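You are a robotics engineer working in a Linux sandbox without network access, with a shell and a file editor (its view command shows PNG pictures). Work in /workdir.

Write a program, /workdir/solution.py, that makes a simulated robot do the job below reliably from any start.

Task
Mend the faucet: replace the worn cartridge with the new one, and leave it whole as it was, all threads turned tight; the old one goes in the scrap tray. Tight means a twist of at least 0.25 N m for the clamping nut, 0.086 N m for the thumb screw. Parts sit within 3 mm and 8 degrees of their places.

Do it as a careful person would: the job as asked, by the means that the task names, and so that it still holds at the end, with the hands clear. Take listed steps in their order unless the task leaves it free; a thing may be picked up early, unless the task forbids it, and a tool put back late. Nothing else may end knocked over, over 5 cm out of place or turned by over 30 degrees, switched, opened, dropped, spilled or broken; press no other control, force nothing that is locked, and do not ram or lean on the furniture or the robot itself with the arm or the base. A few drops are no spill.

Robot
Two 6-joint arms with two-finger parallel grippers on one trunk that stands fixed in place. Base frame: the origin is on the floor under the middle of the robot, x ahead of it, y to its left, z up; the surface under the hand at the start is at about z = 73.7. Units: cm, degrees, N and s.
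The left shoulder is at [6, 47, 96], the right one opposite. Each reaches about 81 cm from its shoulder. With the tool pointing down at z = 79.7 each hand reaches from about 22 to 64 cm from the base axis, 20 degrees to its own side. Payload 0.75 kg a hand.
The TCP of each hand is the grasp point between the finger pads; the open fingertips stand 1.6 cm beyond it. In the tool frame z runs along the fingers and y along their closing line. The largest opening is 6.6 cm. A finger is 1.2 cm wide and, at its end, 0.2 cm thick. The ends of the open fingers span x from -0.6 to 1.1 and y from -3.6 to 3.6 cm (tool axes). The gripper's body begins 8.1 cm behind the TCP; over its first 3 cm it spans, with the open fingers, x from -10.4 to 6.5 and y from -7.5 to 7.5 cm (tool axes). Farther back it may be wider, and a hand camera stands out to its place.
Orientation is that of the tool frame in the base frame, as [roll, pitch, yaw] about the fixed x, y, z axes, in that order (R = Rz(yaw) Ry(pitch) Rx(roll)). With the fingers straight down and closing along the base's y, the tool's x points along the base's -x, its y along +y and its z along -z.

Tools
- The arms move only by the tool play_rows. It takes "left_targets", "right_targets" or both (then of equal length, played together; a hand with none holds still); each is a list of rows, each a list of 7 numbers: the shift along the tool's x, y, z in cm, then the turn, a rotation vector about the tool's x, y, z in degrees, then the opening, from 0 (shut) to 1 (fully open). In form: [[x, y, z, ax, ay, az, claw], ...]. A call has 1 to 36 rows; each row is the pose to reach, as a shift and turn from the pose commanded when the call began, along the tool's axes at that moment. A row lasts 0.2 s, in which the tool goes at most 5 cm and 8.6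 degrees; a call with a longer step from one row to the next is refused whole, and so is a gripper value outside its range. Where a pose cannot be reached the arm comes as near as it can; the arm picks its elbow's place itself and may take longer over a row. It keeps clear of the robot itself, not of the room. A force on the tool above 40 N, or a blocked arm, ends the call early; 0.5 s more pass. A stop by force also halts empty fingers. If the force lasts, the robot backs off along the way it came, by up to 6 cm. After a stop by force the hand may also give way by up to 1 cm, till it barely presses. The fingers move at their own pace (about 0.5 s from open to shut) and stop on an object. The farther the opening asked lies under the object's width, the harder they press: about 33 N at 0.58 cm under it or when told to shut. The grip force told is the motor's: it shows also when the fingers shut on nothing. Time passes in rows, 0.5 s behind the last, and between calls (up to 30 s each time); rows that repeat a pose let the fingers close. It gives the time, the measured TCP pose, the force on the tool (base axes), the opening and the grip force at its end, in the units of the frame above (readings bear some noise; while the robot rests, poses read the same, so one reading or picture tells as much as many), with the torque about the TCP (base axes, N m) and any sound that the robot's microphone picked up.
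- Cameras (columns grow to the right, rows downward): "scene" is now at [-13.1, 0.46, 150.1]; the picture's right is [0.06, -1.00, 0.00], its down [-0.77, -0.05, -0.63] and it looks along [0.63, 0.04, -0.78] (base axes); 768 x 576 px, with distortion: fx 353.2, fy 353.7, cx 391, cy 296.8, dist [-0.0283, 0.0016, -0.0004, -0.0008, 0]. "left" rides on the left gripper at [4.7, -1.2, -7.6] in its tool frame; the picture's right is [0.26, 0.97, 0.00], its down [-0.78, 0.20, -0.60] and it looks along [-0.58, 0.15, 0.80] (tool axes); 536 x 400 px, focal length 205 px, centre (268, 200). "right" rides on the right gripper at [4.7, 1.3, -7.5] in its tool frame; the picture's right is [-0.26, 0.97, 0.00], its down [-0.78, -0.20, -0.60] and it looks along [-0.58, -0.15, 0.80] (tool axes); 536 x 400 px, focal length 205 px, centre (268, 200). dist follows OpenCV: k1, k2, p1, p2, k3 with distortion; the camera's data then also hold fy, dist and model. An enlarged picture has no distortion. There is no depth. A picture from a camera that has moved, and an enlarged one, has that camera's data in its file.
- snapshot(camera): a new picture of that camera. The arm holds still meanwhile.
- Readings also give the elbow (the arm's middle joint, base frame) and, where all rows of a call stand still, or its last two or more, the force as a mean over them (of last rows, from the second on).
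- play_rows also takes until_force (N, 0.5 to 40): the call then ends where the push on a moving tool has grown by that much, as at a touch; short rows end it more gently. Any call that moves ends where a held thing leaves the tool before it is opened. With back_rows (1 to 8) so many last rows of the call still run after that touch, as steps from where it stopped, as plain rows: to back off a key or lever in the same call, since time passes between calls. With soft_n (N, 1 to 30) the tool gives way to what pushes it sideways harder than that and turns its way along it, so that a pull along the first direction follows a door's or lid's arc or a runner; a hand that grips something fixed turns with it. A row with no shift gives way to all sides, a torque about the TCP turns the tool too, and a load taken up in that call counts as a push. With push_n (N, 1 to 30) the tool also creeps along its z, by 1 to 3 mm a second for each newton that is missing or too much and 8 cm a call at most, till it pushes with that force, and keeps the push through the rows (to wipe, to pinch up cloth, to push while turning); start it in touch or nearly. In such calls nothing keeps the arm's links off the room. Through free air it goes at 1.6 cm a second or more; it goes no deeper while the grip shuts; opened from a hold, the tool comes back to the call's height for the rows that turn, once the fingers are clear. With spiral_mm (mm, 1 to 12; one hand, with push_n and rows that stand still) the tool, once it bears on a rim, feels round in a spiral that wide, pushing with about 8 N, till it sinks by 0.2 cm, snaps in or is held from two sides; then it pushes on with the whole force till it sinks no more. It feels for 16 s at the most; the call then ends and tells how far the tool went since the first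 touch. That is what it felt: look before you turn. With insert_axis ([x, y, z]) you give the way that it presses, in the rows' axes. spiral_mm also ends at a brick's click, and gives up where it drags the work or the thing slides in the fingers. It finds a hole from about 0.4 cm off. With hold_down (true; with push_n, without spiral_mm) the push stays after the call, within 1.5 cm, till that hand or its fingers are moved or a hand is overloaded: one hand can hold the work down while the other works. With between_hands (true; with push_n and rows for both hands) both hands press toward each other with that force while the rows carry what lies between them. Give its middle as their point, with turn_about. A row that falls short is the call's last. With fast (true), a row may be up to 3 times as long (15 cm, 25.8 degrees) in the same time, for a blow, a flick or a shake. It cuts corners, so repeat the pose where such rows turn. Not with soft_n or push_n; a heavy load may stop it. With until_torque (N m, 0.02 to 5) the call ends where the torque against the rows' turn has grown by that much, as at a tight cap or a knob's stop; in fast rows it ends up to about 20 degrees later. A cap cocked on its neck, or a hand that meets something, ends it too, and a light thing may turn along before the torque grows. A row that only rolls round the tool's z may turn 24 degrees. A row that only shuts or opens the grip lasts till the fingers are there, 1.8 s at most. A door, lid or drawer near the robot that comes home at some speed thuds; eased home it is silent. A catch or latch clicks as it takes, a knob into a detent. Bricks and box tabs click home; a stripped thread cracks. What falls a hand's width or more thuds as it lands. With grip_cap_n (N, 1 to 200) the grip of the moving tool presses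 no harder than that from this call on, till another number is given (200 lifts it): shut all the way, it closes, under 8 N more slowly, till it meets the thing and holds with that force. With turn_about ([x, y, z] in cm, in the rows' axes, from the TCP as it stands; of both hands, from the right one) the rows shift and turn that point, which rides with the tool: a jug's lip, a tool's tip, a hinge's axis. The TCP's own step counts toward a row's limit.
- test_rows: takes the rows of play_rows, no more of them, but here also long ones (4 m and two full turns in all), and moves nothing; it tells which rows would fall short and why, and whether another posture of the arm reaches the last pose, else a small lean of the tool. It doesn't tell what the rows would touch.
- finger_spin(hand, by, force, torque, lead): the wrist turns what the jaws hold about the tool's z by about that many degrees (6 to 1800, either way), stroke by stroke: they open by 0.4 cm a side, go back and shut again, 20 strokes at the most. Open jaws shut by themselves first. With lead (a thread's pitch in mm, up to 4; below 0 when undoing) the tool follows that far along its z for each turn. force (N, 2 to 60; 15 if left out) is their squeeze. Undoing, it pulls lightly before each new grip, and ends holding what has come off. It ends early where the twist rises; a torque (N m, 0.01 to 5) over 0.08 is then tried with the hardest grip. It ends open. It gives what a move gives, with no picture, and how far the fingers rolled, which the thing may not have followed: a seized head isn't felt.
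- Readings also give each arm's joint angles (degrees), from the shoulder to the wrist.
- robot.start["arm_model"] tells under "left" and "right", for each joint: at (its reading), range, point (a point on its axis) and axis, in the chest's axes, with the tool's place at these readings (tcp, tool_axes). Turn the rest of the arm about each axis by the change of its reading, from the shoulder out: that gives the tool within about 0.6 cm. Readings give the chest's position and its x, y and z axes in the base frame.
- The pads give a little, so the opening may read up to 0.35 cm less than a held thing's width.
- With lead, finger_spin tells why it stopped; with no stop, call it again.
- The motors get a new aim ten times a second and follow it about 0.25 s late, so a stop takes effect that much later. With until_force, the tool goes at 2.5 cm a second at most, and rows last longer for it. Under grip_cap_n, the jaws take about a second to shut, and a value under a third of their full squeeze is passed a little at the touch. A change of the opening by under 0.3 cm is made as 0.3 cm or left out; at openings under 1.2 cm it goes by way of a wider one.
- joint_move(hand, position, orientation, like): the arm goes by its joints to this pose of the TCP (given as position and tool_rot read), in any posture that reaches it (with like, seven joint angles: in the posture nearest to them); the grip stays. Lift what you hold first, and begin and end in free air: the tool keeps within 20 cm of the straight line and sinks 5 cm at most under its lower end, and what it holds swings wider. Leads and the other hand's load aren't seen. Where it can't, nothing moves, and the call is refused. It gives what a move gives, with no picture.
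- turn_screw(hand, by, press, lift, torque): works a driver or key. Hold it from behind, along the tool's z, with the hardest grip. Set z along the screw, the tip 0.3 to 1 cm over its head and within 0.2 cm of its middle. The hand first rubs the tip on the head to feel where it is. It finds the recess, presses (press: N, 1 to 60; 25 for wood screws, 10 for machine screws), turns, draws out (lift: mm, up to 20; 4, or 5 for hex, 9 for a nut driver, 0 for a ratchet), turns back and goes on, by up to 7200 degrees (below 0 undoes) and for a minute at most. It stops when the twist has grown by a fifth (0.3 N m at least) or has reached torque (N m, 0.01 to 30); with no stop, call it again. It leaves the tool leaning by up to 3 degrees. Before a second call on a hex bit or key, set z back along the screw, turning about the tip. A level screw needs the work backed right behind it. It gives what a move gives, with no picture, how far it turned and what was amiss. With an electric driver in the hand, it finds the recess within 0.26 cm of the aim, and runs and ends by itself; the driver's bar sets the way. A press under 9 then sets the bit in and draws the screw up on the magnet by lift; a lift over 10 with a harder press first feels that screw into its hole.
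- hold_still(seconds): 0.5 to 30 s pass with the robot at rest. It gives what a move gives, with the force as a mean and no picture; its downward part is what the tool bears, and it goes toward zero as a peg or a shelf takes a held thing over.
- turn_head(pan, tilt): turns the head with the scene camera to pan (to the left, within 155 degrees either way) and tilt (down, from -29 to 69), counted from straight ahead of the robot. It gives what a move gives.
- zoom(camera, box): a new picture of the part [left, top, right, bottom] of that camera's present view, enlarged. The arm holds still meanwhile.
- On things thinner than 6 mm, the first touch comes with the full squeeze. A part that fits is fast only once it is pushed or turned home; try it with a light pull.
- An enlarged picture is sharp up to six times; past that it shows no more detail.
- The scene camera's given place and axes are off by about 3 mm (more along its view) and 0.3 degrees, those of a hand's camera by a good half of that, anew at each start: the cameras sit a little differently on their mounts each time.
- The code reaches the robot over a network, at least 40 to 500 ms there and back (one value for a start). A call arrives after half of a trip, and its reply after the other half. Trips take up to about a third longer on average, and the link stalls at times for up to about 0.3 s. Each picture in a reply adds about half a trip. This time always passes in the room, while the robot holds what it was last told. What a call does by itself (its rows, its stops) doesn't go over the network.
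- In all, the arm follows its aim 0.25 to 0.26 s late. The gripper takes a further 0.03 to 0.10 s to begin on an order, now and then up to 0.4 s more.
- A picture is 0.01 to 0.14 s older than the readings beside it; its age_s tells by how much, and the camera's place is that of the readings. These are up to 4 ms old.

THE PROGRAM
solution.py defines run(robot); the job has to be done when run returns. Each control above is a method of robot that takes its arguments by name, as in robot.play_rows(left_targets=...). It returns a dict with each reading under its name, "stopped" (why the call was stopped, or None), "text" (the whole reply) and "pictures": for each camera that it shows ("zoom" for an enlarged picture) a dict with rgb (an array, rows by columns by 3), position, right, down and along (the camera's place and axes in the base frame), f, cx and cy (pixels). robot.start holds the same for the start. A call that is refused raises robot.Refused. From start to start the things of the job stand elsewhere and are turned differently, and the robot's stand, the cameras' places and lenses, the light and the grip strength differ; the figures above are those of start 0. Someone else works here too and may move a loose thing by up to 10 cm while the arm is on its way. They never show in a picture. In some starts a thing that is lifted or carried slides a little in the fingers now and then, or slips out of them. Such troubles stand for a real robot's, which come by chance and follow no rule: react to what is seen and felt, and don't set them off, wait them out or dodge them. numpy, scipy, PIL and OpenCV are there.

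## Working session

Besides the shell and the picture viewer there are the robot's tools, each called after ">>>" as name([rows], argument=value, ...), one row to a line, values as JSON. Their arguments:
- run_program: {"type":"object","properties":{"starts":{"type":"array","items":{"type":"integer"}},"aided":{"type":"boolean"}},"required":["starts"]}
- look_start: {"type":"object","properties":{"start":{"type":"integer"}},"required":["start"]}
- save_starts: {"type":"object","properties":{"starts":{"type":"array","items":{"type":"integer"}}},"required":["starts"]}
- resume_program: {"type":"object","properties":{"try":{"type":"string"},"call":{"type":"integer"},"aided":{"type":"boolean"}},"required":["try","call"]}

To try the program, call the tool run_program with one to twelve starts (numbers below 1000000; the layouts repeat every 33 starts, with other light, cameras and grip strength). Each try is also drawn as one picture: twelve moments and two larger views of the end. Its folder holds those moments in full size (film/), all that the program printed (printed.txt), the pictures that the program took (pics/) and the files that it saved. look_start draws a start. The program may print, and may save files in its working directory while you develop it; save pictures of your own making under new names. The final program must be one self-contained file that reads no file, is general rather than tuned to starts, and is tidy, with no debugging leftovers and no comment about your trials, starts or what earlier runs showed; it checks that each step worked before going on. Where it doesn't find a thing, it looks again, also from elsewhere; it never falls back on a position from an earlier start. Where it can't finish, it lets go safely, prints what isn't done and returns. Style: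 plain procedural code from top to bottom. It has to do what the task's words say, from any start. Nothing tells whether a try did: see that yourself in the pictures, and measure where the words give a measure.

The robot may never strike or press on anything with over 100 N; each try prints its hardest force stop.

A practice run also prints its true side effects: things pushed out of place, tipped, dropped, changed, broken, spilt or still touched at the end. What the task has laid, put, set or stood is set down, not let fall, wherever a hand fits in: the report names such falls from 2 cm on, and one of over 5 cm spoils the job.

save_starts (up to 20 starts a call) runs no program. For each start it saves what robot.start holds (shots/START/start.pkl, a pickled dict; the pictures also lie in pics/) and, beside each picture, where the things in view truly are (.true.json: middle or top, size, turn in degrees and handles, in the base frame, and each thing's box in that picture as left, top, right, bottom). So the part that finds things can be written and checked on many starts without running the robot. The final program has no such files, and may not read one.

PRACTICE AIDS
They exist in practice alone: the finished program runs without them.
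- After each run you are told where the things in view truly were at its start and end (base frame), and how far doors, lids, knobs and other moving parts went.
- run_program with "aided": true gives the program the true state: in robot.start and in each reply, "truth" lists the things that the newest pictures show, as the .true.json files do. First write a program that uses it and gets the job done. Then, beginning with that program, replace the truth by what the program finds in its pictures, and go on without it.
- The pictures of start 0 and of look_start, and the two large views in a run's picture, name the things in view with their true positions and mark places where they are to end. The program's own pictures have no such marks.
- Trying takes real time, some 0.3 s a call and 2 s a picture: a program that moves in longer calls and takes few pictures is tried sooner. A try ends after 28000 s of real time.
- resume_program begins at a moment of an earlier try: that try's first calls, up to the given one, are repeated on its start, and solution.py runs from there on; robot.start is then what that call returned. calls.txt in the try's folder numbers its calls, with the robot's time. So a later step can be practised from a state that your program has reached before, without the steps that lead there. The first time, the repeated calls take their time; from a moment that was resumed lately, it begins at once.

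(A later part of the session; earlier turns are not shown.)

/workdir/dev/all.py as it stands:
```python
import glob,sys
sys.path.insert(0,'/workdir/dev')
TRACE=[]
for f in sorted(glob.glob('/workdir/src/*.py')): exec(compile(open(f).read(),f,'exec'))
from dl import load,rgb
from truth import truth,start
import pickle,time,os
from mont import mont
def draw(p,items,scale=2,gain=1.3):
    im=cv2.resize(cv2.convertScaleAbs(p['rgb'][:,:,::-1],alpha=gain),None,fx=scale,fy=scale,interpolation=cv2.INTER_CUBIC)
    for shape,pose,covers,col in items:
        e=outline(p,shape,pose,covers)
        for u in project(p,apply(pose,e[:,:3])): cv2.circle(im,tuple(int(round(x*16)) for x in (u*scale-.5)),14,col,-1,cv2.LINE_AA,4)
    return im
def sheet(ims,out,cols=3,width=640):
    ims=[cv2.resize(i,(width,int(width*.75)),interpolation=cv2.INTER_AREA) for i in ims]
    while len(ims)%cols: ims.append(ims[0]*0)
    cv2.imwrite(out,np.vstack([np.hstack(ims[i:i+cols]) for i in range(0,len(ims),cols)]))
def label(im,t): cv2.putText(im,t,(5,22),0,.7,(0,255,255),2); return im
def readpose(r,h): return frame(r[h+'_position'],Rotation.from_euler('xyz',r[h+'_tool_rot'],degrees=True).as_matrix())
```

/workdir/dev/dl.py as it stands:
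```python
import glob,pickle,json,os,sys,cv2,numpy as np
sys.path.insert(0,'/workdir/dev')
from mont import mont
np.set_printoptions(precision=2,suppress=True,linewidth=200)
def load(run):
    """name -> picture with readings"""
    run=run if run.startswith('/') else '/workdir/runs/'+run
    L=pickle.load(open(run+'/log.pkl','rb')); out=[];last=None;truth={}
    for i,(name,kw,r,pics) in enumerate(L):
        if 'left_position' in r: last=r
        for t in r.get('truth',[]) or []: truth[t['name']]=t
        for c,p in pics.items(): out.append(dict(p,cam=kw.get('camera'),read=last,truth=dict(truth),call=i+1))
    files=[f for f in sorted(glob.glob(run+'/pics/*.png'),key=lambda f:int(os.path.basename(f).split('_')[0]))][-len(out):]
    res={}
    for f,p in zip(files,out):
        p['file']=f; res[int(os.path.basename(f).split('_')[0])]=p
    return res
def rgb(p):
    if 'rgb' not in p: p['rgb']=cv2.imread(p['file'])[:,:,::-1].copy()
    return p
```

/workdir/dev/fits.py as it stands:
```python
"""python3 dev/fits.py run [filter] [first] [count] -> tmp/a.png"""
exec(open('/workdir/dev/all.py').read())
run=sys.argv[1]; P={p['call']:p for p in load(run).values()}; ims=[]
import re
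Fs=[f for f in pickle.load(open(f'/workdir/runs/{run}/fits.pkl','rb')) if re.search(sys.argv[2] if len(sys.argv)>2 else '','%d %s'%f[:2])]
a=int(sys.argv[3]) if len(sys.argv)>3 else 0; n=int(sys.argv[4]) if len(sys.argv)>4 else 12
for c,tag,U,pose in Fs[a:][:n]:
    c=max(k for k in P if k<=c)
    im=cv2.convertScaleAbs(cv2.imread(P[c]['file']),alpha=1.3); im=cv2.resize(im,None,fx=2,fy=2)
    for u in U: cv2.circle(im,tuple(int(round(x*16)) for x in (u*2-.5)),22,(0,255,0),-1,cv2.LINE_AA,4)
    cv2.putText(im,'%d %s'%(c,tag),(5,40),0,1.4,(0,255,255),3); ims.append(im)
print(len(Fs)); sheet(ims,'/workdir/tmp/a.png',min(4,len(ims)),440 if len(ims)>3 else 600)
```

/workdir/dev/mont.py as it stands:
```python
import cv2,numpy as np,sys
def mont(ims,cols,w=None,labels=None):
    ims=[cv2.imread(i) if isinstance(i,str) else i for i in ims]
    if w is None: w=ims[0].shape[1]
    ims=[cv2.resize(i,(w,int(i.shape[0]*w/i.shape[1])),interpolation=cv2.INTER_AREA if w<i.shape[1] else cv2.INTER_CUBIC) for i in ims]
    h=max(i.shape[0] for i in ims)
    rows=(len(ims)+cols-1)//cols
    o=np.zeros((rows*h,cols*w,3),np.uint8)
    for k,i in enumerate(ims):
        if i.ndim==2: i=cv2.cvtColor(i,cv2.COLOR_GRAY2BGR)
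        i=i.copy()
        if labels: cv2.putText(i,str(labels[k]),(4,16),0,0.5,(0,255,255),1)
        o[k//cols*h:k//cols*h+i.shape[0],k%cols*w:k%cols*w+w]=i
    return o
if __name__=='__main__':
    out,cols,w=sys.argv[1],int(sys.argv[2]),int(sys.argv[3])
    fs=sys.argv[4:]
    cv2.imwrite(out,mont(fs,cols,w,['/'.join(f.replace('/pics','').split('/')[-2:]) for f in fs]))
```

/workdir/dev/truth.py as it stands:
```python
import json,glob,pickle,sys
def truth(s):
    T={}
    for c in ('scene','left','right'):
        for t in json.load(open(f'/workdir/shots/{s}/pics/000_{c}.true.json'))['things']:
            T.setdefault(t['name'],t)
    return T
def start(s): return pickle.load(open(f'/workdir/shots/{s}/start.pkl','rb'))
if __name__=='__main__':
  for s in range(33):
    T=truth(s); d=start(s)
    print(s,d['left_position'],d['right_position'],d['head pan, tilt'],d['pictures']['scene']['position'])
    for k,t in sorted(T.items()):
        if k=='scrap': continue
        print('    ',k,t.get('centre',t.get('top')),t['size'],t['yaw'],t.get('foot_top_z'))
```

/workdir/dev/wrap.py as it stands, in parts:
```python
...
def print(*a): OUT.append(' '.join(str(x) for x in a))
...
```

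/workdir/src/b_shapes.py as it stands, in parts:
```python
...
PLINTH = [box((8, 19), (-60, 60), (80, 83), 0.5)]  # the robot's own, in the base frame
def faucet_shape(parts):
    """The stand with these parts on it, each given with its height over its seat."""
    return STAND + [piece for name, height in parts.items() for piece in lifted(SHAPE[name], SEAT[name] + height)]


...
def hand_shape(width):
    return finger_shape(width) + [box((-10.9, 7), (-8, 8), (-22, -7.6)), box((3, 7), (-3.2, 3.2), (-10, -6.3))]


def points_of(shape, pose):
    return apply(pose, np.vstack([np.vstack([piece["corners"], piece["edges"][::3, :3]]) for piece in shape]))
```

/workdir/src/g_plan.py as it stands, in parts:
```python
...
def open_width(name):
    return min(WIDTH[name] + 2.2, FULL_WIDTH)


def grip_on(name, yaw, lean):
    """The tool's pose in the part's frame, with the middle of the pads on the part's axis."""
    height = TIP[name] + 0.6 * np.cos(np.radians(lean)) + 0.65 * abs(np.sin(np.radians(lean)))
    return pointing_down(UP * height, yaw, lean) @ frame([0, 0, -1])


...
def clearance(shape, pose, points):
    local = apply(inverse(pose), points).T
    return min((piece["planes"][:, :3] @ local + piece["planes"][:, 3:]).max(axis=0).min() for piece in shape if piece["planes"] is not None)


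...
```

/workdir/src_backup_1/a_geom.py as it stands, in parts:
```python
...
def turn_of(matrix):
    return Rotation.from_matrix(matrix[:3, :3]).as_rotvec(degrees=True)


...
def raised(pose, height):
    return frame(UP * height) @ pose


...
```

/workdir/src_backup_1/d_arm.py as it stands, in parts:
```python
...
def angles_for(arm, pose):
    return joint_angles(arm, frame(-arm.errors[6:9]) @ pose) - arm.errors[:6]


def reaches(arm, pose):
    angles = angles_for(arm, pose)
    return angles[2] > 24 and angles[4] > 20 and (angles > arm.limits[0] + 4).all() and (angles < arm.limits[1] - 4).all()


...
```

```bash
cd /workdir && grep -E "grasp|strokes|sight" runs/031_start48/dev.txt | cut -c1-190 | head -24; echo; grep -E "grasp screw|strokes|sight" runs/031_start58/dev.txt | sed -E 's/ F \[.*\] w/ w/' | cut -c1-130 | tail -32
```

```text
strokes screw 44 -59 41
   sight 0.70 [-0.25  0.05  0.4  -1.51  1.05 -1.44] [ 0.    0.    0.   -0.06  0.07 -0.07]
   sight 0.69 [ 0.19  0.08  0.11 -0.2   0.03  0.04] [ 0.01  0.01  0.01 -0.08  0.03  0.02]
   sight 0.61 [-0.04  0.06  0.02  0.29  0.1  -0.25] [-0.01  0.01  0.02  0.16  0.04 -0.19]
   sight 0.64 [-0.18  0.08 -0.3   0.22  0.43  0.91] [-0.02 -0.01 -0.03 -0.02 -0.1   0.17]
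[23] grasp screw t 37.0 [55.01  6.63 95.66] z [  0.1  -39.79] yaw -89.9 F [-4.78, 3.03, 3.36] T [-0.19, -0.19, 0.24] w 1.65 31.4
[28] grasp screw t 47.7 [55.05  6.66 95.5 ] z [  0.12 -39.86] yaw -89.3 F [-19.01, 9.34, -0.52] T [-0.12, -0.14, 0.19] w 3.6 31.3
strokes screw 44 -59 41
   sight 0.63 [ 0.01 -0.   -0.01 -0.01 -0.08 -2.67] [ 0.    0.01 -0.01  0.01 -0.01 -1.78]
[36] grasp screw t 57.0 [55.04  6.6  95.59] z [  0.24 -39.82] yaw -89.2 F [15.31, -7.06, 2.57] T [0.25, 0.14, -0.18] w 3.59 31.0
strokes screw 44 -59 41
   sight 0.62 [-0.01  0.02 -0.03  0.    0.05 -1.61] [-0.    0.02 -0.02  0.02  0.06 -0.49]
[44] grasp screw t 66.4 [55.06  6.67 95.7 ] z [  0.28 -39.72] yaw -89.1 F [-1.27, 1.43, 3.88] T [0.21, 0.04, -0.12] w 3.58 30.6
strokes screw 44 -59 41
   sight 0.63 [ 0.04  0.02  0.05  0.01  0.02 -0.46] [ 0.03  0.01  0.04  0.01  0.02 -0.23]
[52] grasp screw t 75.8 [55.    6.53 95.7 ] z [  0.49 -39.99] yaw -89.7 F [2.2, -0.89, 4.38] T [0.06, 0.04, -0.02] w 3.58 31.4
strokes screw 44 -59 41
   sight 0.62 [-0.03  0.02 -0.01  0.02 -0.15  0.03] [-0.03  0.02 -0.01  0.02 -0.12  0.02]
[63] grasp screw t 88.0 [55.02  6.53 95.71] z [  0.26 -39.84] yaw -89.6 F [4.91, -3.06, -1.11] T [0.1, 0.12, -0.06] w 3.58 30.8
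strokes screw 44 -59 41
   sight 0.63 [-0.01 -0.    0.01  0.01 -0.19  0.2 ] [-0.01 -0.    0.01  0.01 -0.16  0.14]
[72] grasp screw t 98.1 [54.97  6.62 95.73] z [  0.32 -39.83] yaw -89.6 F [5.79, -3.58, 1.38] T [-0.23, -0.15, 0.23] w 3.58 31.0
strokes screw 44 -59 41
   sight 0.61 [-0.03  0.04  0.01  0.06 -0.18  0.35] [-0.03  0.03  0.01  0.05 -0.16  0.27]

   sight 0.69 [-0.04  0.08 -0.01 -0.54 -0.98  2.67] [-0.01  0.06  0.   -0.54 -0.85  2.19]
[542] grasp screw t 1004.9 [53.93 -3.27 95.53] z [ 1.7  43.98] yaw 87.8 w 2.52 9.4
strokes screw 50 44 134
   sight 0.58 [-0.06  0.05  0.01 -0.65 -1.6   2.9 ] [-0.03  0.03  0.01 -0.66 -1.46  2.34]
[550] grasp screw t 1018.2 [53.56 -2.89 95.69] z [ 1.38 44.04] yaw 88.2 w 1.69 10.2
[559] grasp screw t 1038.6 [53.95 -3.39 95.54] z [ 1.64 43.8 ] yaw 86.8 w 2.55 9.5
strokes screw 50 44 134
   sight 0.62 [-0.05  0.07 -0.03 -0.66 -0.73  2.75] [-0.03  0.06 -0.02 -0.64 -0.6   2.13]
[571] grasp screw t 1055.8 [53.57 -2.9  95.83] z [ 1.4  43.84] yaw 88.5 w 1.69 10.1
[579] grasp screw t 1071.5 [53.59 -2.85 95.65] z [ 1.21 43.97] yaw 88.5 w 1.69 9.5
[584] grasp screw t 1083.2 [53.57 -2.9  95.69] z [ 1.13 44.03] yaw 88.6 w 1.69 9.3
[589] grasp screw t 1098.6 [53.59 -2.84 95.66] z [ 1.2  43.96] yaw 88.9 w 1.72 9.4
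[594] grasp screw t 1111.4 [53.59 -2.73 95.73] z [ 1.06 44.1 ] yaw 88.7 w 1.69 9.6
[600] grasp screw t 1125.1 [53.59 -2.85 95.73] z [ 1.22 43.91] yaw 89.0 w 1.69 9.5
[605] grasp screw t 1140.5 [53.99 -3.3  95.66] z [ 1.44 43.89] yaw 89.1 w 2.52 10.1
strokes screw 50 44 134
   sight 0.60 [-0.01  0.04  0.01 -0.7  -0.74  2.02] [-0.    0.03  0.01 -0.65 -0.61  1.54]
[617] grasp screw t 1156.6 [53.59 -2.83 95.72] z [ 1.25 43.74] yaw 88.3 w 1.69 9.4
[623] grasp screw t 1168.9 [53.55 -2.96 95.45] z [ 1.09 43.79] yaw 87.6 w 3.77 9.7
strokes screw 50 44 134
   sight 0.64 [-0.02  0.06 -0.03 -0.46 -0.64  1.09] [-0.02  0.05 -0.02 -0.39 -0.52  0.84]
[632] grasp screw t 1182.2 [53.6  -2.87 95.66] z [ 1.28 43.98] yaw 88.6 w 1.69 10.0
[638] grasp screw t 1195.3 [53.61 -2.86 95.67] z [ 1.21 44.05] yaw 88.7 w 1.74 9.7
[646] grasp screw t 1210.9 [53.59 -2.84 95.67] z [ 1.24 44.05] yaw 88.4 w 1.69 9.8
[651] grasp screw t 1223.5 [53.61 -2.72 95.69] z [ 0.87 44.07] yaw 89.0 w 1.69 9.9
[656] grasp screw t 1236.0 [53.61 -2.85 95.71] z [ 0.98 43.94] yaw 88.6 w 1.69 9.6
[666] grasp screw t 1254.7 [53.59 -2.81 95.69] z [ 1.18 44.13] yaw 87.7 w 1.69 10.1
[677] grasp screw t 1273.3 [53.53 -2.82 95.76] z [ 5.12 43.57] yaw 83.8 w 1.66 33.0
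[739] grasp screw t 1347.7 [53.55 -3.46 94.97] z [ 4.88 43.37] yaw 82.5 w 3.74 33.0
strokes screw 50 44 134
   sight 0.66 [ 0.07  0.02  0.08 -0.2   0.32 -2.93] [ 0.06  0.02  0.07 -0.14  0.22 -2.6 ]
[760] grasp screw t 1374.5 [53.5  -2.6  95.91] z [ 5.49 43.8 ] yaw 84.9 w 1.64 32.9
```

```bash
cd /workdir && awk '/^\[6[3-9][0-9]\]|^\[7[0-9][0-9]\]|true thumb/' runs/031_start58/dev.txt | tail -75 | sed -E 's/ t [0-9.]+ / /; s/ z \[[^]]*\]//' | uniq | awk '/true/{if($0==l)next; l=$0} {print}' | cut -c1-190
```

```text
     true thumb screw [54.2, -2.2, 93.4] -93.0 0 [92.2, 94.7]
     true thumb screw [54.2, -2.2, 93.5] 8.0 0 [92.2, 94.7]
     true thumb screw [54.2, -2.2, 93.5] 109.0 0 [92.2, 94.7]
     true thumb screw [54.2, -2.2, 93.5] -147.0 0 [92.3, 94.8]
     true thumb screw [54.2, -2.2, 93.5] -48.0 0 [92.3, 94.8]
     true thumb screw [54.2, -2.2, 93.5] 54.0 0 [92.3, 94.8]
     true thumb screw [54.2, -2.2, 93.6] 154.0 0 [92.3, 94.8]
     true thumb screw [54.3, -2.1, 93.6] -103.0 1 [92.3, 94.9]
     true thumb screw [54.2, -2.2, 93.6] -4.0 0 [92.3, 94.8]
     true thumb screw [54.3, -2.0, 95.2] -3.0 1 [94.0, 96.5]
     true thumb screw [54.2, -2.2, 93.6] -83.0 0 [92.3, 94.8]
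     true thumb screw [54.2, -2.2, 93.5] -170.0 0 [92.3, 94.8]
     true thumb screw [54.2, -2.2, 93.5] 99.0 0 [92.3, 94.8]
     true thumb screw [54.2, -2.2, 93.5] 8.0 0 [92.3, 94.8]
     true thumb screw [54.2, -2.2, 93.5] -82.0 0 [92.2, 94.7]
     true thumb screw [54.2, -2.2, 93.5] -168.0 0 [92.2, 94.7]
     true thumb screw [54.2, -2.2, 93.5] 99.0 0 [92.2, 94.7]
     true thumb screw [54.2, -2.2, 93.4] 12.0 0 [92.2, 94.7]
[632] grasp screw [53.6  -2.87 95.66] yaw 88.6 F [-4.13, -2.85, 1.97] T [0.07, 0.04, 0.05] w 1.69 10.0
[633] in 1.30 lag [ 0.66  0.27 -0.41  0.4   0.07  0.49] [52.87 -2.2  95.54] yaw -3.1 F [-10.3, -15.7, 5.0] T [0.11, -0.08, 0.19] w 1.69 10.5
     true thumb screw [54.2, -2.2, 93.4] -79.0 0 [92.2, 94.7]
[638] grasp screw [53.61 -2.86 95.67] yaw 88.7 F [-8.64, -4.78, 0.7] T [-0.02, -0.25, -0.19] w 1.74 9.7
[639] in 1.05 lag [ 0.68  1.01 -2.01  0.66  1.3  -0.5 ] [52.81 -2.22 95.56] yaw -4.0 F [-4.5, -10.9, 0.4] T [0.11, -0.16, 0.2] w 1.72 10.4
     true thumb screw [54.2, -2.2, 93.4] -171.0 0 [92.2, 94.7]
[646] grasp screw [53.59 -2.84 95.67] yaw 88.4 F [10.87, 6.16, 0.8] T [0.03, 0.07, 0.1] w 1.69 9.8
[647] in 0.80 lag [ 0.96  1.2  -1.85  0.79  1.13 -0.1 ] [52.91 -2.22 95.55] yaw -4.4 F [-2.8, -10.1, 3.0] T [0.1, -0.03, 0.22] w 1.72 9.6
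     true thumb screw [54.2, -2.2, 93.4] 101.0 0 [92.1, 94.6]
[651] grasp screw [53.61 -2.72 95.69] yaw 89.0 F [-13.33, -7.24, 0.16] T [0.02, -0.2, -0.2] w 1.69 9.9
[652] in 0.55 lag [ 0.94  0.88 -1.08  0.78  0.7   0.25] [52.91 -2.22 95.57] yaw -3.9 F [-7.0, -14.7, 2.8] T [0.05, -0.24, 0.28] w 1.69 9.3
     true thumb screw [54.2, -2.2, 93.4] 17.0 0 [92.1, 94.6]
[656] grasp screw [53.61 -2.85 95.71] yaw 88.6 F [-13.4, -7.87, -0.12] T [0.0, -0.04, -0.06] w 1.69 9.6
[657] in 0.30 lag [ 1.02  0.73 -0.67  0.82  0.74  0.27] [53.02 -2.22 95.55] yaw -4.0 F [-5.9, -13.3, 3.9] T [0.12, -0.13, 0.23] w 1.69 10.2
     true thumb screw [54.2, -2.2, 93.4] 3.0 0 [92.1, 94.6]
[666] grasp screw [53.59 -2.81 95.69] yaw 87.7 F [-9.59, -5.34, 4.31] T [-0.02, -0.23, -0.2] w 1.69 10.1
[667] in 0.05 lag [ 1.01  1.31 -0.8   0.99  0.82  0.36] [53.27 -2.25 95.55] yaw -4.6 F [-4.9, -11.7, 6.6] T [0.07, -0.14, 0.22] w 1.69 10.0
     true thumb screw [54.2, -2.2, 93.4] 2.0 0 [92.1, 94.6]
[677] grasp screw [53.53 -2.82 95.76] yaw 83.8 F [23.93, 13.87, -0.45] T [0.02, 0.22, 0.26] w 1.66 33.0
[680] tight idle 0.062 twist 0.000 lag [ 0.59 -1.9   0.13  0.18 -0.32  0.19] [53.47 -2.93 95.75] yaw 78.7 F [22.92, 13.54, -0.07] T [-0.03, 0.2, 0.19] w 1.64 33.4
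     true thumb screw [54.2, -2.2, 93.4] 1.0 0 [92.1, 94.6]
[683] tight idle 0.062 twist 0.000 lag [ 0.69 -1.9   0.1   0.01 -0.43  0.62] [53.43 -2.98 95.75] yaw 74.1 F [20.65, 12.23, -0.01] T [0.01, 0.18, 0.21] w 1.64 32.7
     true thumb screw [54.2, -2.2, 93.4] -2.0 0 [92.1, 94.6]
[686] tight idle 0.062 twist 0.000 lag [ 0.72 -1.76 -0.11  0.1  -0.28  0.52] [53.38 -3.04 95.76] yaw 68.9 F [20.43, 12.26, 0.04] T [-0.01, 0.22, 0.2] w 1.64 33.5
     true thumb screw [54.2, -2.2, 93.4] -6.0 0 [92.1, 94.6]
[689] tight idle 0.062 twist 0.000 lag [ 0.79 -1.66 -0.46 -0.67 -0.    1.33] [53.31 -3.03 95.75] yaw 63.7 F [17.82, 11.57, 0.12] T [0.01, 0.17, 0.22] w 1.64 33.0
     true thumb screw [54.2, -2.2, 93.4] -9.0 0 [92.1, 94.6]
[692] tight idle 0.062 twist 0.000 lag [ 0.81 -1.7  -0.31 -0.53 -0.13  1.18] [53.28 -3.01 95.76] yaw 58.9 F [17.61, 11.0, -0.09] T [-0.03, 0.24, 0.18] w 1.64 32.6
[695] tight idle 0.062 twist 0.000 lag [ 0.8  -1.67 -0.27 -0.57 -0.06  0.72] [53.25 -2.95 95.83] yaw 53.1 F [17.28, 11.81, 0.24] T [-0.08, 0.25, 0.02] w 1.64 33.3
[698] tight idle 0.062 twist 0.000 lag [ 0.71 -1.64 -0.16  0.01 -0.33 -0.08] [53.13 -2.91 95.84] yaw 47.9 F [16.97, 12.09, 0.21] T [-0.07, 0.29, 0.05] w 1.64 32.6
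[701] tight idle 0.062 twist 0.023 lag [ 0.66  1.26 -0.26 -0.3   0.28  0.72] [53.11 -2.73 95.86] yaw 43.8 F [-5.25, -5.38, 12.56] T [-0.23, 0.22, 0.07] w 1.64 33.0
[704] tight idle 0.062 twist 0.023 lag [ 0.58  0.96 -1.25 -0.6   0.13  0.75] [53.05 -2.55 95.84] yaw 38.3 F [-16.21, -16.59, 4.57] T [0.24, 0.03, 0.05] w 1.64 32.7
[707] tight idle 0.062 twist 0.023 lag [ 0.4   0.68 -0.83 -0.06 -0.22  0.2 ] [53.03 -2.4  95.78] yaw 33.0 F [-16.45, -17.42, 5.33] T [0.3, 0.02, 0.13] w 1.64 33.2
[710] tight idle 0.062 twist 0.023 lag [ 0.5   0.6  -0.9  -0.4   0.2   0.52] [53.04 -2.33 95.72] yaw 28.0 F [-8.6, -9.34, 4.27] T [0.24, 0.0, 0.16] w 1.64 33.1
[713] tight idle 0.062 twist 0.023 lag [ 0.47  0.67 -1.19  0.33  0.47  0.12] [53.01 -2.3  95.71] yaw 23.7 F [-7.5, -10.72, 1.55] T [0.19, -0.06, 0.19] w 1.64 33.1
[716] tight idle 0.062 twist 0.023 lag [ 0.47  0.73 -1.47  0.68  0.66 -0.09] [52.98 -2.28 95.66] yaw 18.7 F [-8.53, -12.43, 2.44] T [0.18, -0.02, 0.21] w 1.64 33.0
     true thumb screw [54.2, -2.2, 93.4] -11.0 0 [92.1, 94.6]
[719] tight idle 0.062 twist 0.023 lag [ 0.52  0.71 -1.45  0.47  0.65  0.1 ] [52.97 -2.24 95.63] yaw 13.3 F [-9.17, -13.43, 1.62] T [0.27, -0.03, 0.29] w 1.64 32.9
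     true thumb screw [54.2, -2.2, 93.4] -15.0 0 [92.1, 94.6]
[722] tight idle 0.062 twist 0.023 lag [ 0.55  0.71 -1.51  0.57  0.69 -0.17] [52.99 -2.23 95.61] yaw 8.2 F [-7.89, -12.87, 1.34] T [0.14, -0.07, 0.17] w 1.64 33.0
[725] tight idle 0.062 twist 0.032 lag [ 0.61  0.74 -1.59  0.45  0.69 -0.41] [53.   -2.23 95.58] yaw 2.7 F [-6.72, -12.31, 0.4] T [0.1, -0.14, 0.15] w 1.61 32.9
[739] grasp screw [53.55 -3.46 94.97] yaw 82.5 F [10.82, 5.98, 0.13] T [0.1, -0.26, -0.1] w 3.74 33.0
[740] MISHAP the fingers didn't get hold of the screw
[760] grasp screw [53.5  -2.6  95.91] yaw 84.9 F [23.76, 15.17, -0.77] T [-0.03, 0.09, 0.17] w 1.64 32.9
[763] tight idle 0.132 twist 0.191 lag [ 0.49 -1.52 -0.08  0.01 -0.2   0.96] [53.49 -2.7  95.9 ] yaw 79.8 F [23.42, 14.69, -0.01] T [-0.16, 0.03, 0.34] w 1.64 33.0
```

```bash
cd /workdir && tail -42 runs/031_start7/dev.txt | head -26 | cut -c1-220; grep -n "hold\|MISHAP" runs/031_start7/dev.txt | cut -c1-140; echo; head -14 runs/031_start25/dev.txt | cut -c1-200; python3 dev/fits.py 031_start7 "^2[12]. " 0 8
```

```text
      down 0 0 [-0.07  0.02  1.47] [1.0, -0.8, 4.4] [38.2, 19.1, 90.6]
      down 0 0 [-0.03 -0.02  1.09] [1.7, -1.4, 6.2] [38.2, 19.0, 90.3]
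      down 0 0 [ 0.03 -0.06  0.91] [0.5, -1.5, 9.1] [38.3, 19.0, 90.1]
      down 6 0 [ 0.02 -0.05  0.57] [-1.9, 1.8, 0.5] [38.3, 19.0, 89.7]
      down 0 0 [ 0.1  -0.08  0.46] [-0.8, 0.5, 10.6] [38.3, 19.0, 89.6]
      down 6 0 [ 0.04 -0.07  0.19] [3.5, -1.9, 3.5] [38.3, 19.1, 89.3]
      down 0 0 [ 0.09 -0.07  0.08] [-0.8, 1.1, 10.0] [38.3, 19.0, 89.3]
      down 6 0 [ 0.08 -0.07  0.06] [-2.3, 3.6, 3.2] [38.3, 19.0, 89.2]
   insert new cartridge 0 0.06
     true new cartridge [38.3, 19.0, 89.2] 91.0 0 [85.9, 92.6]
      down 5 0 [ 0.1  -0.09  0.04] [0.7, 0.1, 7.9] [38.3, 19.0, 89.2]
     true new cartridge [38.3, 19.0, 89.2] 92.0 0 [85.9, 92.6]
   seat new cartridge 0.63 [ 0.01 -0.02  0.04] [ 0.46 -0.72 -0.81] [0.63 0.63 0.63 0.34 0.33 0.27 0.21 0.21 0.16 0.13 0.18 0.13 0.13 0.11 0.08 0.09]
     true new cartridge [38.3, 19.0, 89.2] 92.0 0 [85.9, 92.6]
== checkpoint 209 deliver nut
   loose nut 0.69 [43.72 50.22 73.62] change [0.08 0.26 0.15] [ 0.44 -0.1   0.25]
   loose nut 0.66 [43.67 50.22 73.51] change [-0.05  0.01 -0.12] [0.15 0.07 0.16]
[218] grasp nut t 369.1 [43.63 50.26 75.52] z [0.  0.1] yaw 8.7 F [0.36, 0.19, 4.75] T [-0.24, 0.36, 0.07] w 4.41 30.5
   [219] play_rows stopped in row 5 (left hand): the held thing left the tool; the commanded pose is now the  []
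Trying again: the nut slipped out of the fingers.
[220] MISHAP the nut slipped out of the fingers
== checkpoint 220 deliver nut
   spots [(0.56, array([44.  , 50.  , 73.49])), (0.4, array([21.5 , 69.  , 73.49])), (0.35, array([24.5 , 39.5 , 73.49])), (0.35, array([24.5 , 37.  , 73.49])), (0.34, array([79.  , 23.5 , 73.49])), (0.11, array([49.  , 
   match nut 0.78 [43.94 50.08 76.16]
located nut [43.94 50.08 76.16] [   0.11 -179.85    0.34]
     true clamping nut [44.1, 50.3, 74.6] 8.0 0 [73.3, 75.9]
42:   hold lever 0.68 [-0.01  0.    2.06] change [-0.07 -0.02 -0.08] [-0.61 -2.67  0.08]
44:   hold lever 0.64 [0.02 0.01 2.06] change [0.03 0.01 0.01] [-0.55  0.93  0.19]
57:   hold dome 0.80 [-0.09 -0.01  2.31] change [-0.01  0.02  0.  ] [-0.19 -0.53 -0.  ]
59:   hold dome 0.75 [-0.12 -0.02  2.33] change [-0.03 -0.01  0.02] [0.05 0.09 0.  ]
91:   hold nut 0.71 [ 0.01 -0.01  2.17] change [ 0.03  0.02 -0.03] [-0.39 -0.06 -0.14]
93:   hold nut 0.70 [ 0.   -0.01  2.19] change [-0.   -0.    0.01] [0.13 0.03 0.01]
106:   hold worn cartridge 0.55 [ 3.02 -0.06  5.75] change [ 0.01  0.02 -0.04] [ 0.65 -0.46 -0.1 ]
108:   hold worn cartridge 0.60 [ 3.17 -0.    6.1 ] change [0.15 0.05 0.35] [-0.39 -1.99  0.87]
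118:   hold new cartridge 0.60 [-0.05 -0.    6.22] change [-0.05  0.05 -0.03] [ 0.26 -0.92 -1.51]
120:   hold new cartridge 0.62 [-0.04 -0.    6.21] change [ 0.01 -0.   -0.01] [0.07 0.1  0.77]
142:[220] MISHAP the nut slipped out of the fingers

faucet [0.65 0.33 0.55 0.32]
leaflet 0.84
tray 1.31 [ 37.  -15.5] 0.0
   spots [(0.5, array([ 31.5 , -39.  ,  73.24])), (0.07, array([ 56.5 , -40.5 ,  73.24])), (0.08, array([ 61.5 , -40.5 ,  73.24]))]
   match new cartridge 0.24 [ 29.92 -36.06  73.18]
   match new cartridge 0.11 [ 57.19 -39.83  74.7 ]
   match new cartridge 0.15 [ 62.14 -37.54  75.56]
   spots [(0.49, array([ 42.5 , -38.5 ,  73.24])), (0.43, array([ 31.5 , -39.  ,  73.24])), (0.52, array([ 61.  , -40.  ,  73.24])), (0.15, array([ 49.5 , -41.  ,  73.24]))]
   match new cartridge 0.23 [ 42.06 -36.67  74.45]
   match new cartridge 0.29 [ 28.94 -38.1   73.69]
   match new cartridge 0.19 [ 61.58 -37.59  75.74]
   match new cartridge 0.24 [ 48.73 -41.57  73.2 ]
   spots []
   sight 0.72 [ 0.62  0.53  0.32  2.36 -1.08  2.53] [ 0.   -0.01  0.    0.1   0.02  0.04]
3
```

View /workdir/tmp/a.png

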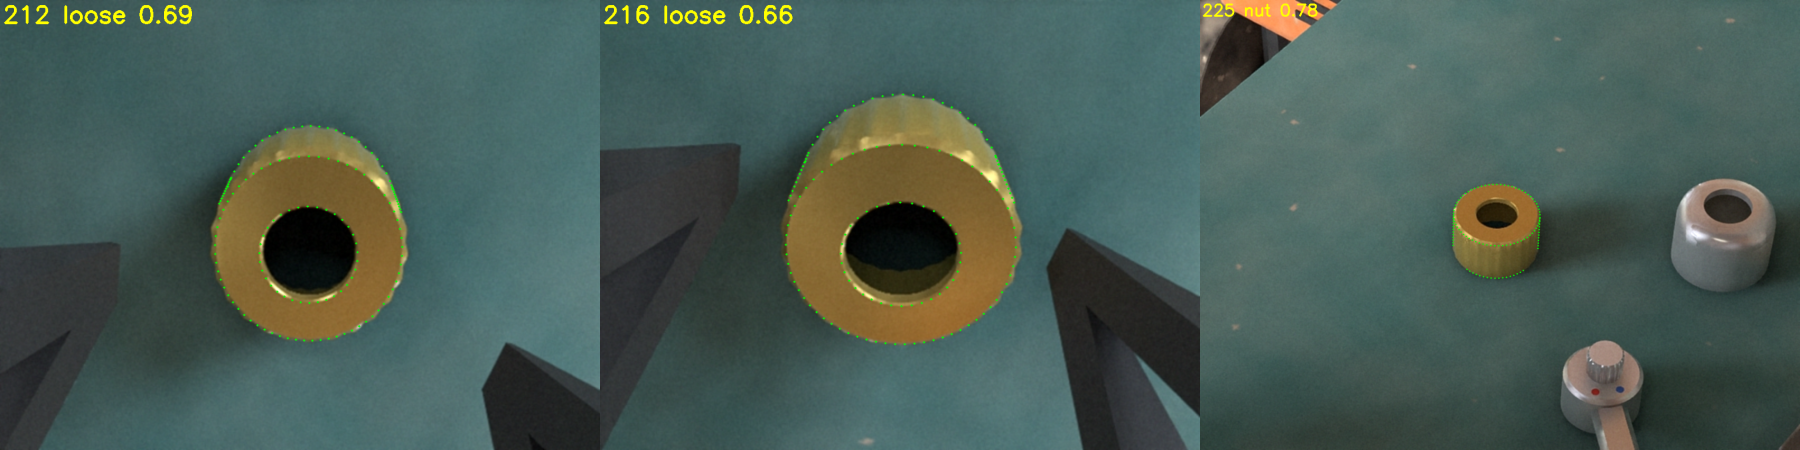

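```bash
cd /workdir && sed -n 15,26p runs/031_start25/dev.txt | cut -c1-200; cat > tmp/d1.py <<'EOF'
exec(open('/workdir/dev/all.py').read())
np.set_printoptions(precision=2,suppress=True)
C=pickle.load(open('/workdir/runs/031_start25/check.pkl','rb')); job=pickle.loads(C[max(C)])
n='new cartridge'; P=job.loose[n]; print(P[:3,3],turn_of(P),job.faucet[:3,3])
hand=hand_shape(open_width(n))
things=dict(clutter=job.clutter,plinth=points_of(PLINTH,np.eye(4)),faucet=points_of(faucet_shape(job.mounted),job.faucet))
for arm in job.arms.values():
  for lean in (-18,-10,0,10,18):
    for yaw in range(0,360,90):
        T=P@grip_on(n,yaw,lean)
        if reaches(arm,T): print(arm.side,lean,yaw,angles_for(arm,T).round(),{k:round(min(clearance(hand,raised(T,h),v) for h in (0,3,6)),1) for k,v in things.items()})
print(arm.limits)
EOF
python3 tmp/d1.py | sed 's/np.float64//g'
```

```text
   sight 0.74 [ 0.15 -0.1  -0.03 -0.13 -0.16  0.21] [ 0.   -0.   -0.01 -0.03 -0.05  0.08]
   sight 0.72 [-0.04  0.05  0.02  0.37 -0.17 -0.11] [-0.01  0.01  0.01  0.14 -0.06 -0.06]
   spots [(0.47, array([ 32.  , -33.5 ,  73.24])), (0.18, array([21.  ,  9.  , 73.24])), (0.27, array([ 33.  , -39.5 ,  73.24])), (0.12, array([ 58.  , -38.5 ,  73.24]))]
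   match new cartridge 0.47 [ 30.26 -33.25  74.53]
located new cartridge [ 30.26 -33.25  74.53] [ 83.27 -40.99  38.81]
     true new cartridge [22.5, 9.4, 76.8] -124.0 0 [73.5, 80.1]
== checkpoint 31 loosen screw
strokes screw 0 -132 48
   sight 0.73 [ 0.02  0.01  0.04  0.05 -0.14  0.04] [ 0.01  0.01  0.03  0.02 -0.07  0.03]
[38] grasp screw t 61.2 [39.14 16.64 94.76] z [0.09 0.05] yaw -132.7 F [0.03, 0.43, 2.99] T [-0.15, 0.04, 0.03] w 1.65 33.3
[39] turned 0.50 t 64.6 [39.09 16.58 94.81] z [-0.19  0.01] yaw 47.1 F [-4.4, 4.3, -2.3] T [0.03, 0.12, 0.01] w 1.63 33.3
     true thumb screw [39.6, 16.8, 93.3] 89.0 0 [92.0, 94.5]
[ 30.26 -33.25  74.53] [ 83.27 -40.99  38.81] [39.11 16.6  73.24]
right -18 0 [ -23.  -26.  111.   56.   79. -136.] {'clutter': (4.2), 'plinth': (2.1), 'faucet': (38.8)}
right -18 90 [-32. -23. 125.  76.  76. 116.] {'clutter': (4.6), 'plinth': (-4.4), 'faucet': (41.8)}
right -10 0 [ -26.  -21.  111.   59.   83. -140.] {'clutter': (4.5), 'plinth': (1.8), 'faucet': (42.1)}
right -10 90 [-31. -20. 118.  69.  81. 120.] {'clutter': (4.5), 'plinth': (-3.3), 'faucet': (43.7)}
right 0 0 [ -28.  -16.  111.   63.   88. -146.] {'clutter': (4.6), 'plinth': (0.1), 'faucet': (44.7)}
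right 0 90 [-28. -16. 111.  63.  88. 124.] {'clutter': (4.7), 'plinth': (-1.5), 'faucet': (44.7)}
right 0 180 [-28. -16. 111.  63.  88.  34.] {'clutter': (4.6), 'plinth': (0.1), 'faucet': (44.7)}
right 0 270 [-28. -16. 111.  63.  88. -56.] {'clutter': (4.7), 'plinth': (1.1), 'faucet': (44.7)}
right 10 180 [-26. -21. 111.  59.  83.  40.] {'clutter': (4.5), 'plinth': (0.1), 'faucet': (42.1)}
right 10 270 [-31. -20. 118.  69.  81. -60.] {'clutter': (4.5), 'plinth': (-1.0), 'faucet': (43.7)}
right 18 180 [-23. -26. 111.  56.  79.  44.] {'clutter': (4.2), 'plinth': (0.2), 'faucet': (38.8)}
right 18 270 [-32. -23. 125.  76.  76. -64.] {'clutter': (4.6), 'plinth': (-2.7), 'faucet': (41.8)}
[[-174.95 -182.74   -9.29 -175.08 -104.97 -174.88]
 [ 175.05   -8.74  166.71  174.92  126.03  175.12]]
```

```bash
cd /workdir && grep -h -B1 "^located" runs/031_*/dev.txt | grep match | cut -c1-70; python3 dev/fits.py 031_start25 "new cartridge 0.4|hold 0.[456]" 0 8; cat dev/maps.py
```

```text
   match new cartridge 0.70 [ 33.07 -13.    73.29]
   match new cartridge 0.66 [32.61 -6.92 72.95]
   match new cartridge 0.71 [33.83 -5.69 73.52]
   match new cartridge 0.47 [ 30.26 -33.25  74.53]
   match new cartridge 0.74 [ 44.04 -15.07  72.99]
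   match new cartridge 0.61 [48.9  -8.12 74.05]
   match new cartridge 0.74 [36.71  4.62 73.41]
   match new cartridge 0.72 [34.02  4.54 73.53]
   match nut 0.78 [43.94 50.08 76.16]
5
"""python3 dev/maps.py runs... -> tmp/a.png : bare map and clutter"""
exec(open('/workdir/dev/all.py').read())
ims=[]
for run in sys.argv[1:]:
    C=pickle.load(open(f'/workdir/runs/{run}/check.pkl','rb')); job=pickle.loads(C[max(C)])
    im=np.zeros(job.bare.shape+(3,),np.uint8); im[job.bare]=(0,110,0)
    im=cv2.resize(im,None,fx=2,fy=2,interpolation=0)
    def px(p): return (int((p[1]+70)*4),int((p[0]-12)*4))
    for p in job.clutter: cv2.circle(im,px(p),1,(int(255-9*(p[2]-73.7)),80,int(9*(p[2]-73.7))),-1)
    for sh,po in known_things(job):
        for p in points_of(sh,po): cv2.circle(im,px(p),0,(255,255,255),-1)
    im=im[::-1,::-1].copy(); label(im,run)
    z=cv2.imread(sorted(glob.glob(f'/workdir/runs/{run}/pics/*zoom.png'))[0]); z=cv2.resize(z,(int(im.shape[0]*4/3),im.shape[0]))
    ims.append(np.hstack([im,z]))
    print(job.arms['left'].links, job.arms['left'].limits, len(job.clutter)) if run==sys.argv[1] else 0
if len(ims)%2: ims.append(ims[0]*0)
cv2.imwrite('/workdir/tmp/a.png',np.vstack([np.hstack(ims[i:i+2]) for i in range(0,len(ims),2)]))
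```

View /workdir/tmp/a.png

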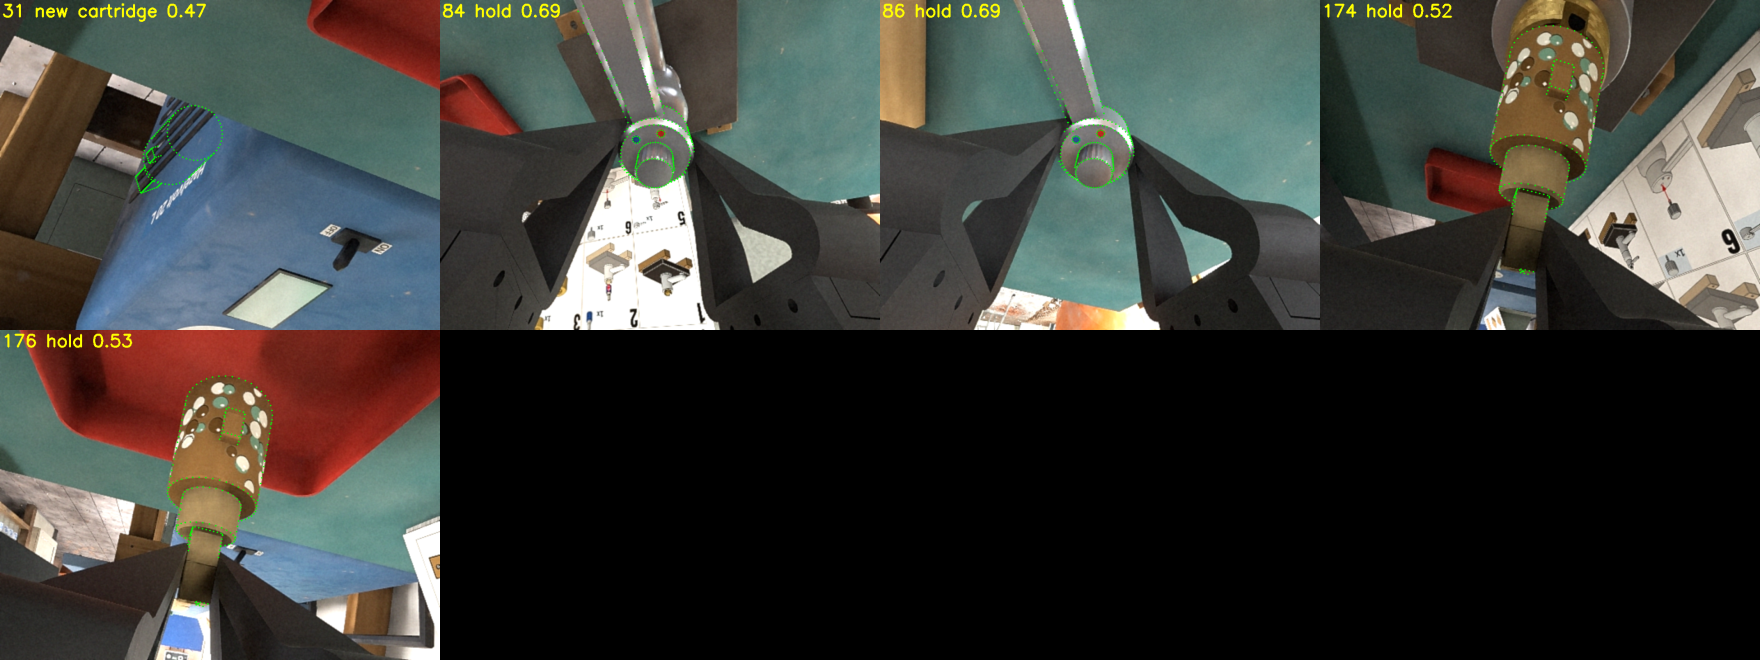

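```bash
cd /workdir && python3 dev/maps.py 031_start25 031_start4 031_start48 031_start58 031_start10 031_start2 >/dev/null
```

```text
(no output)
```

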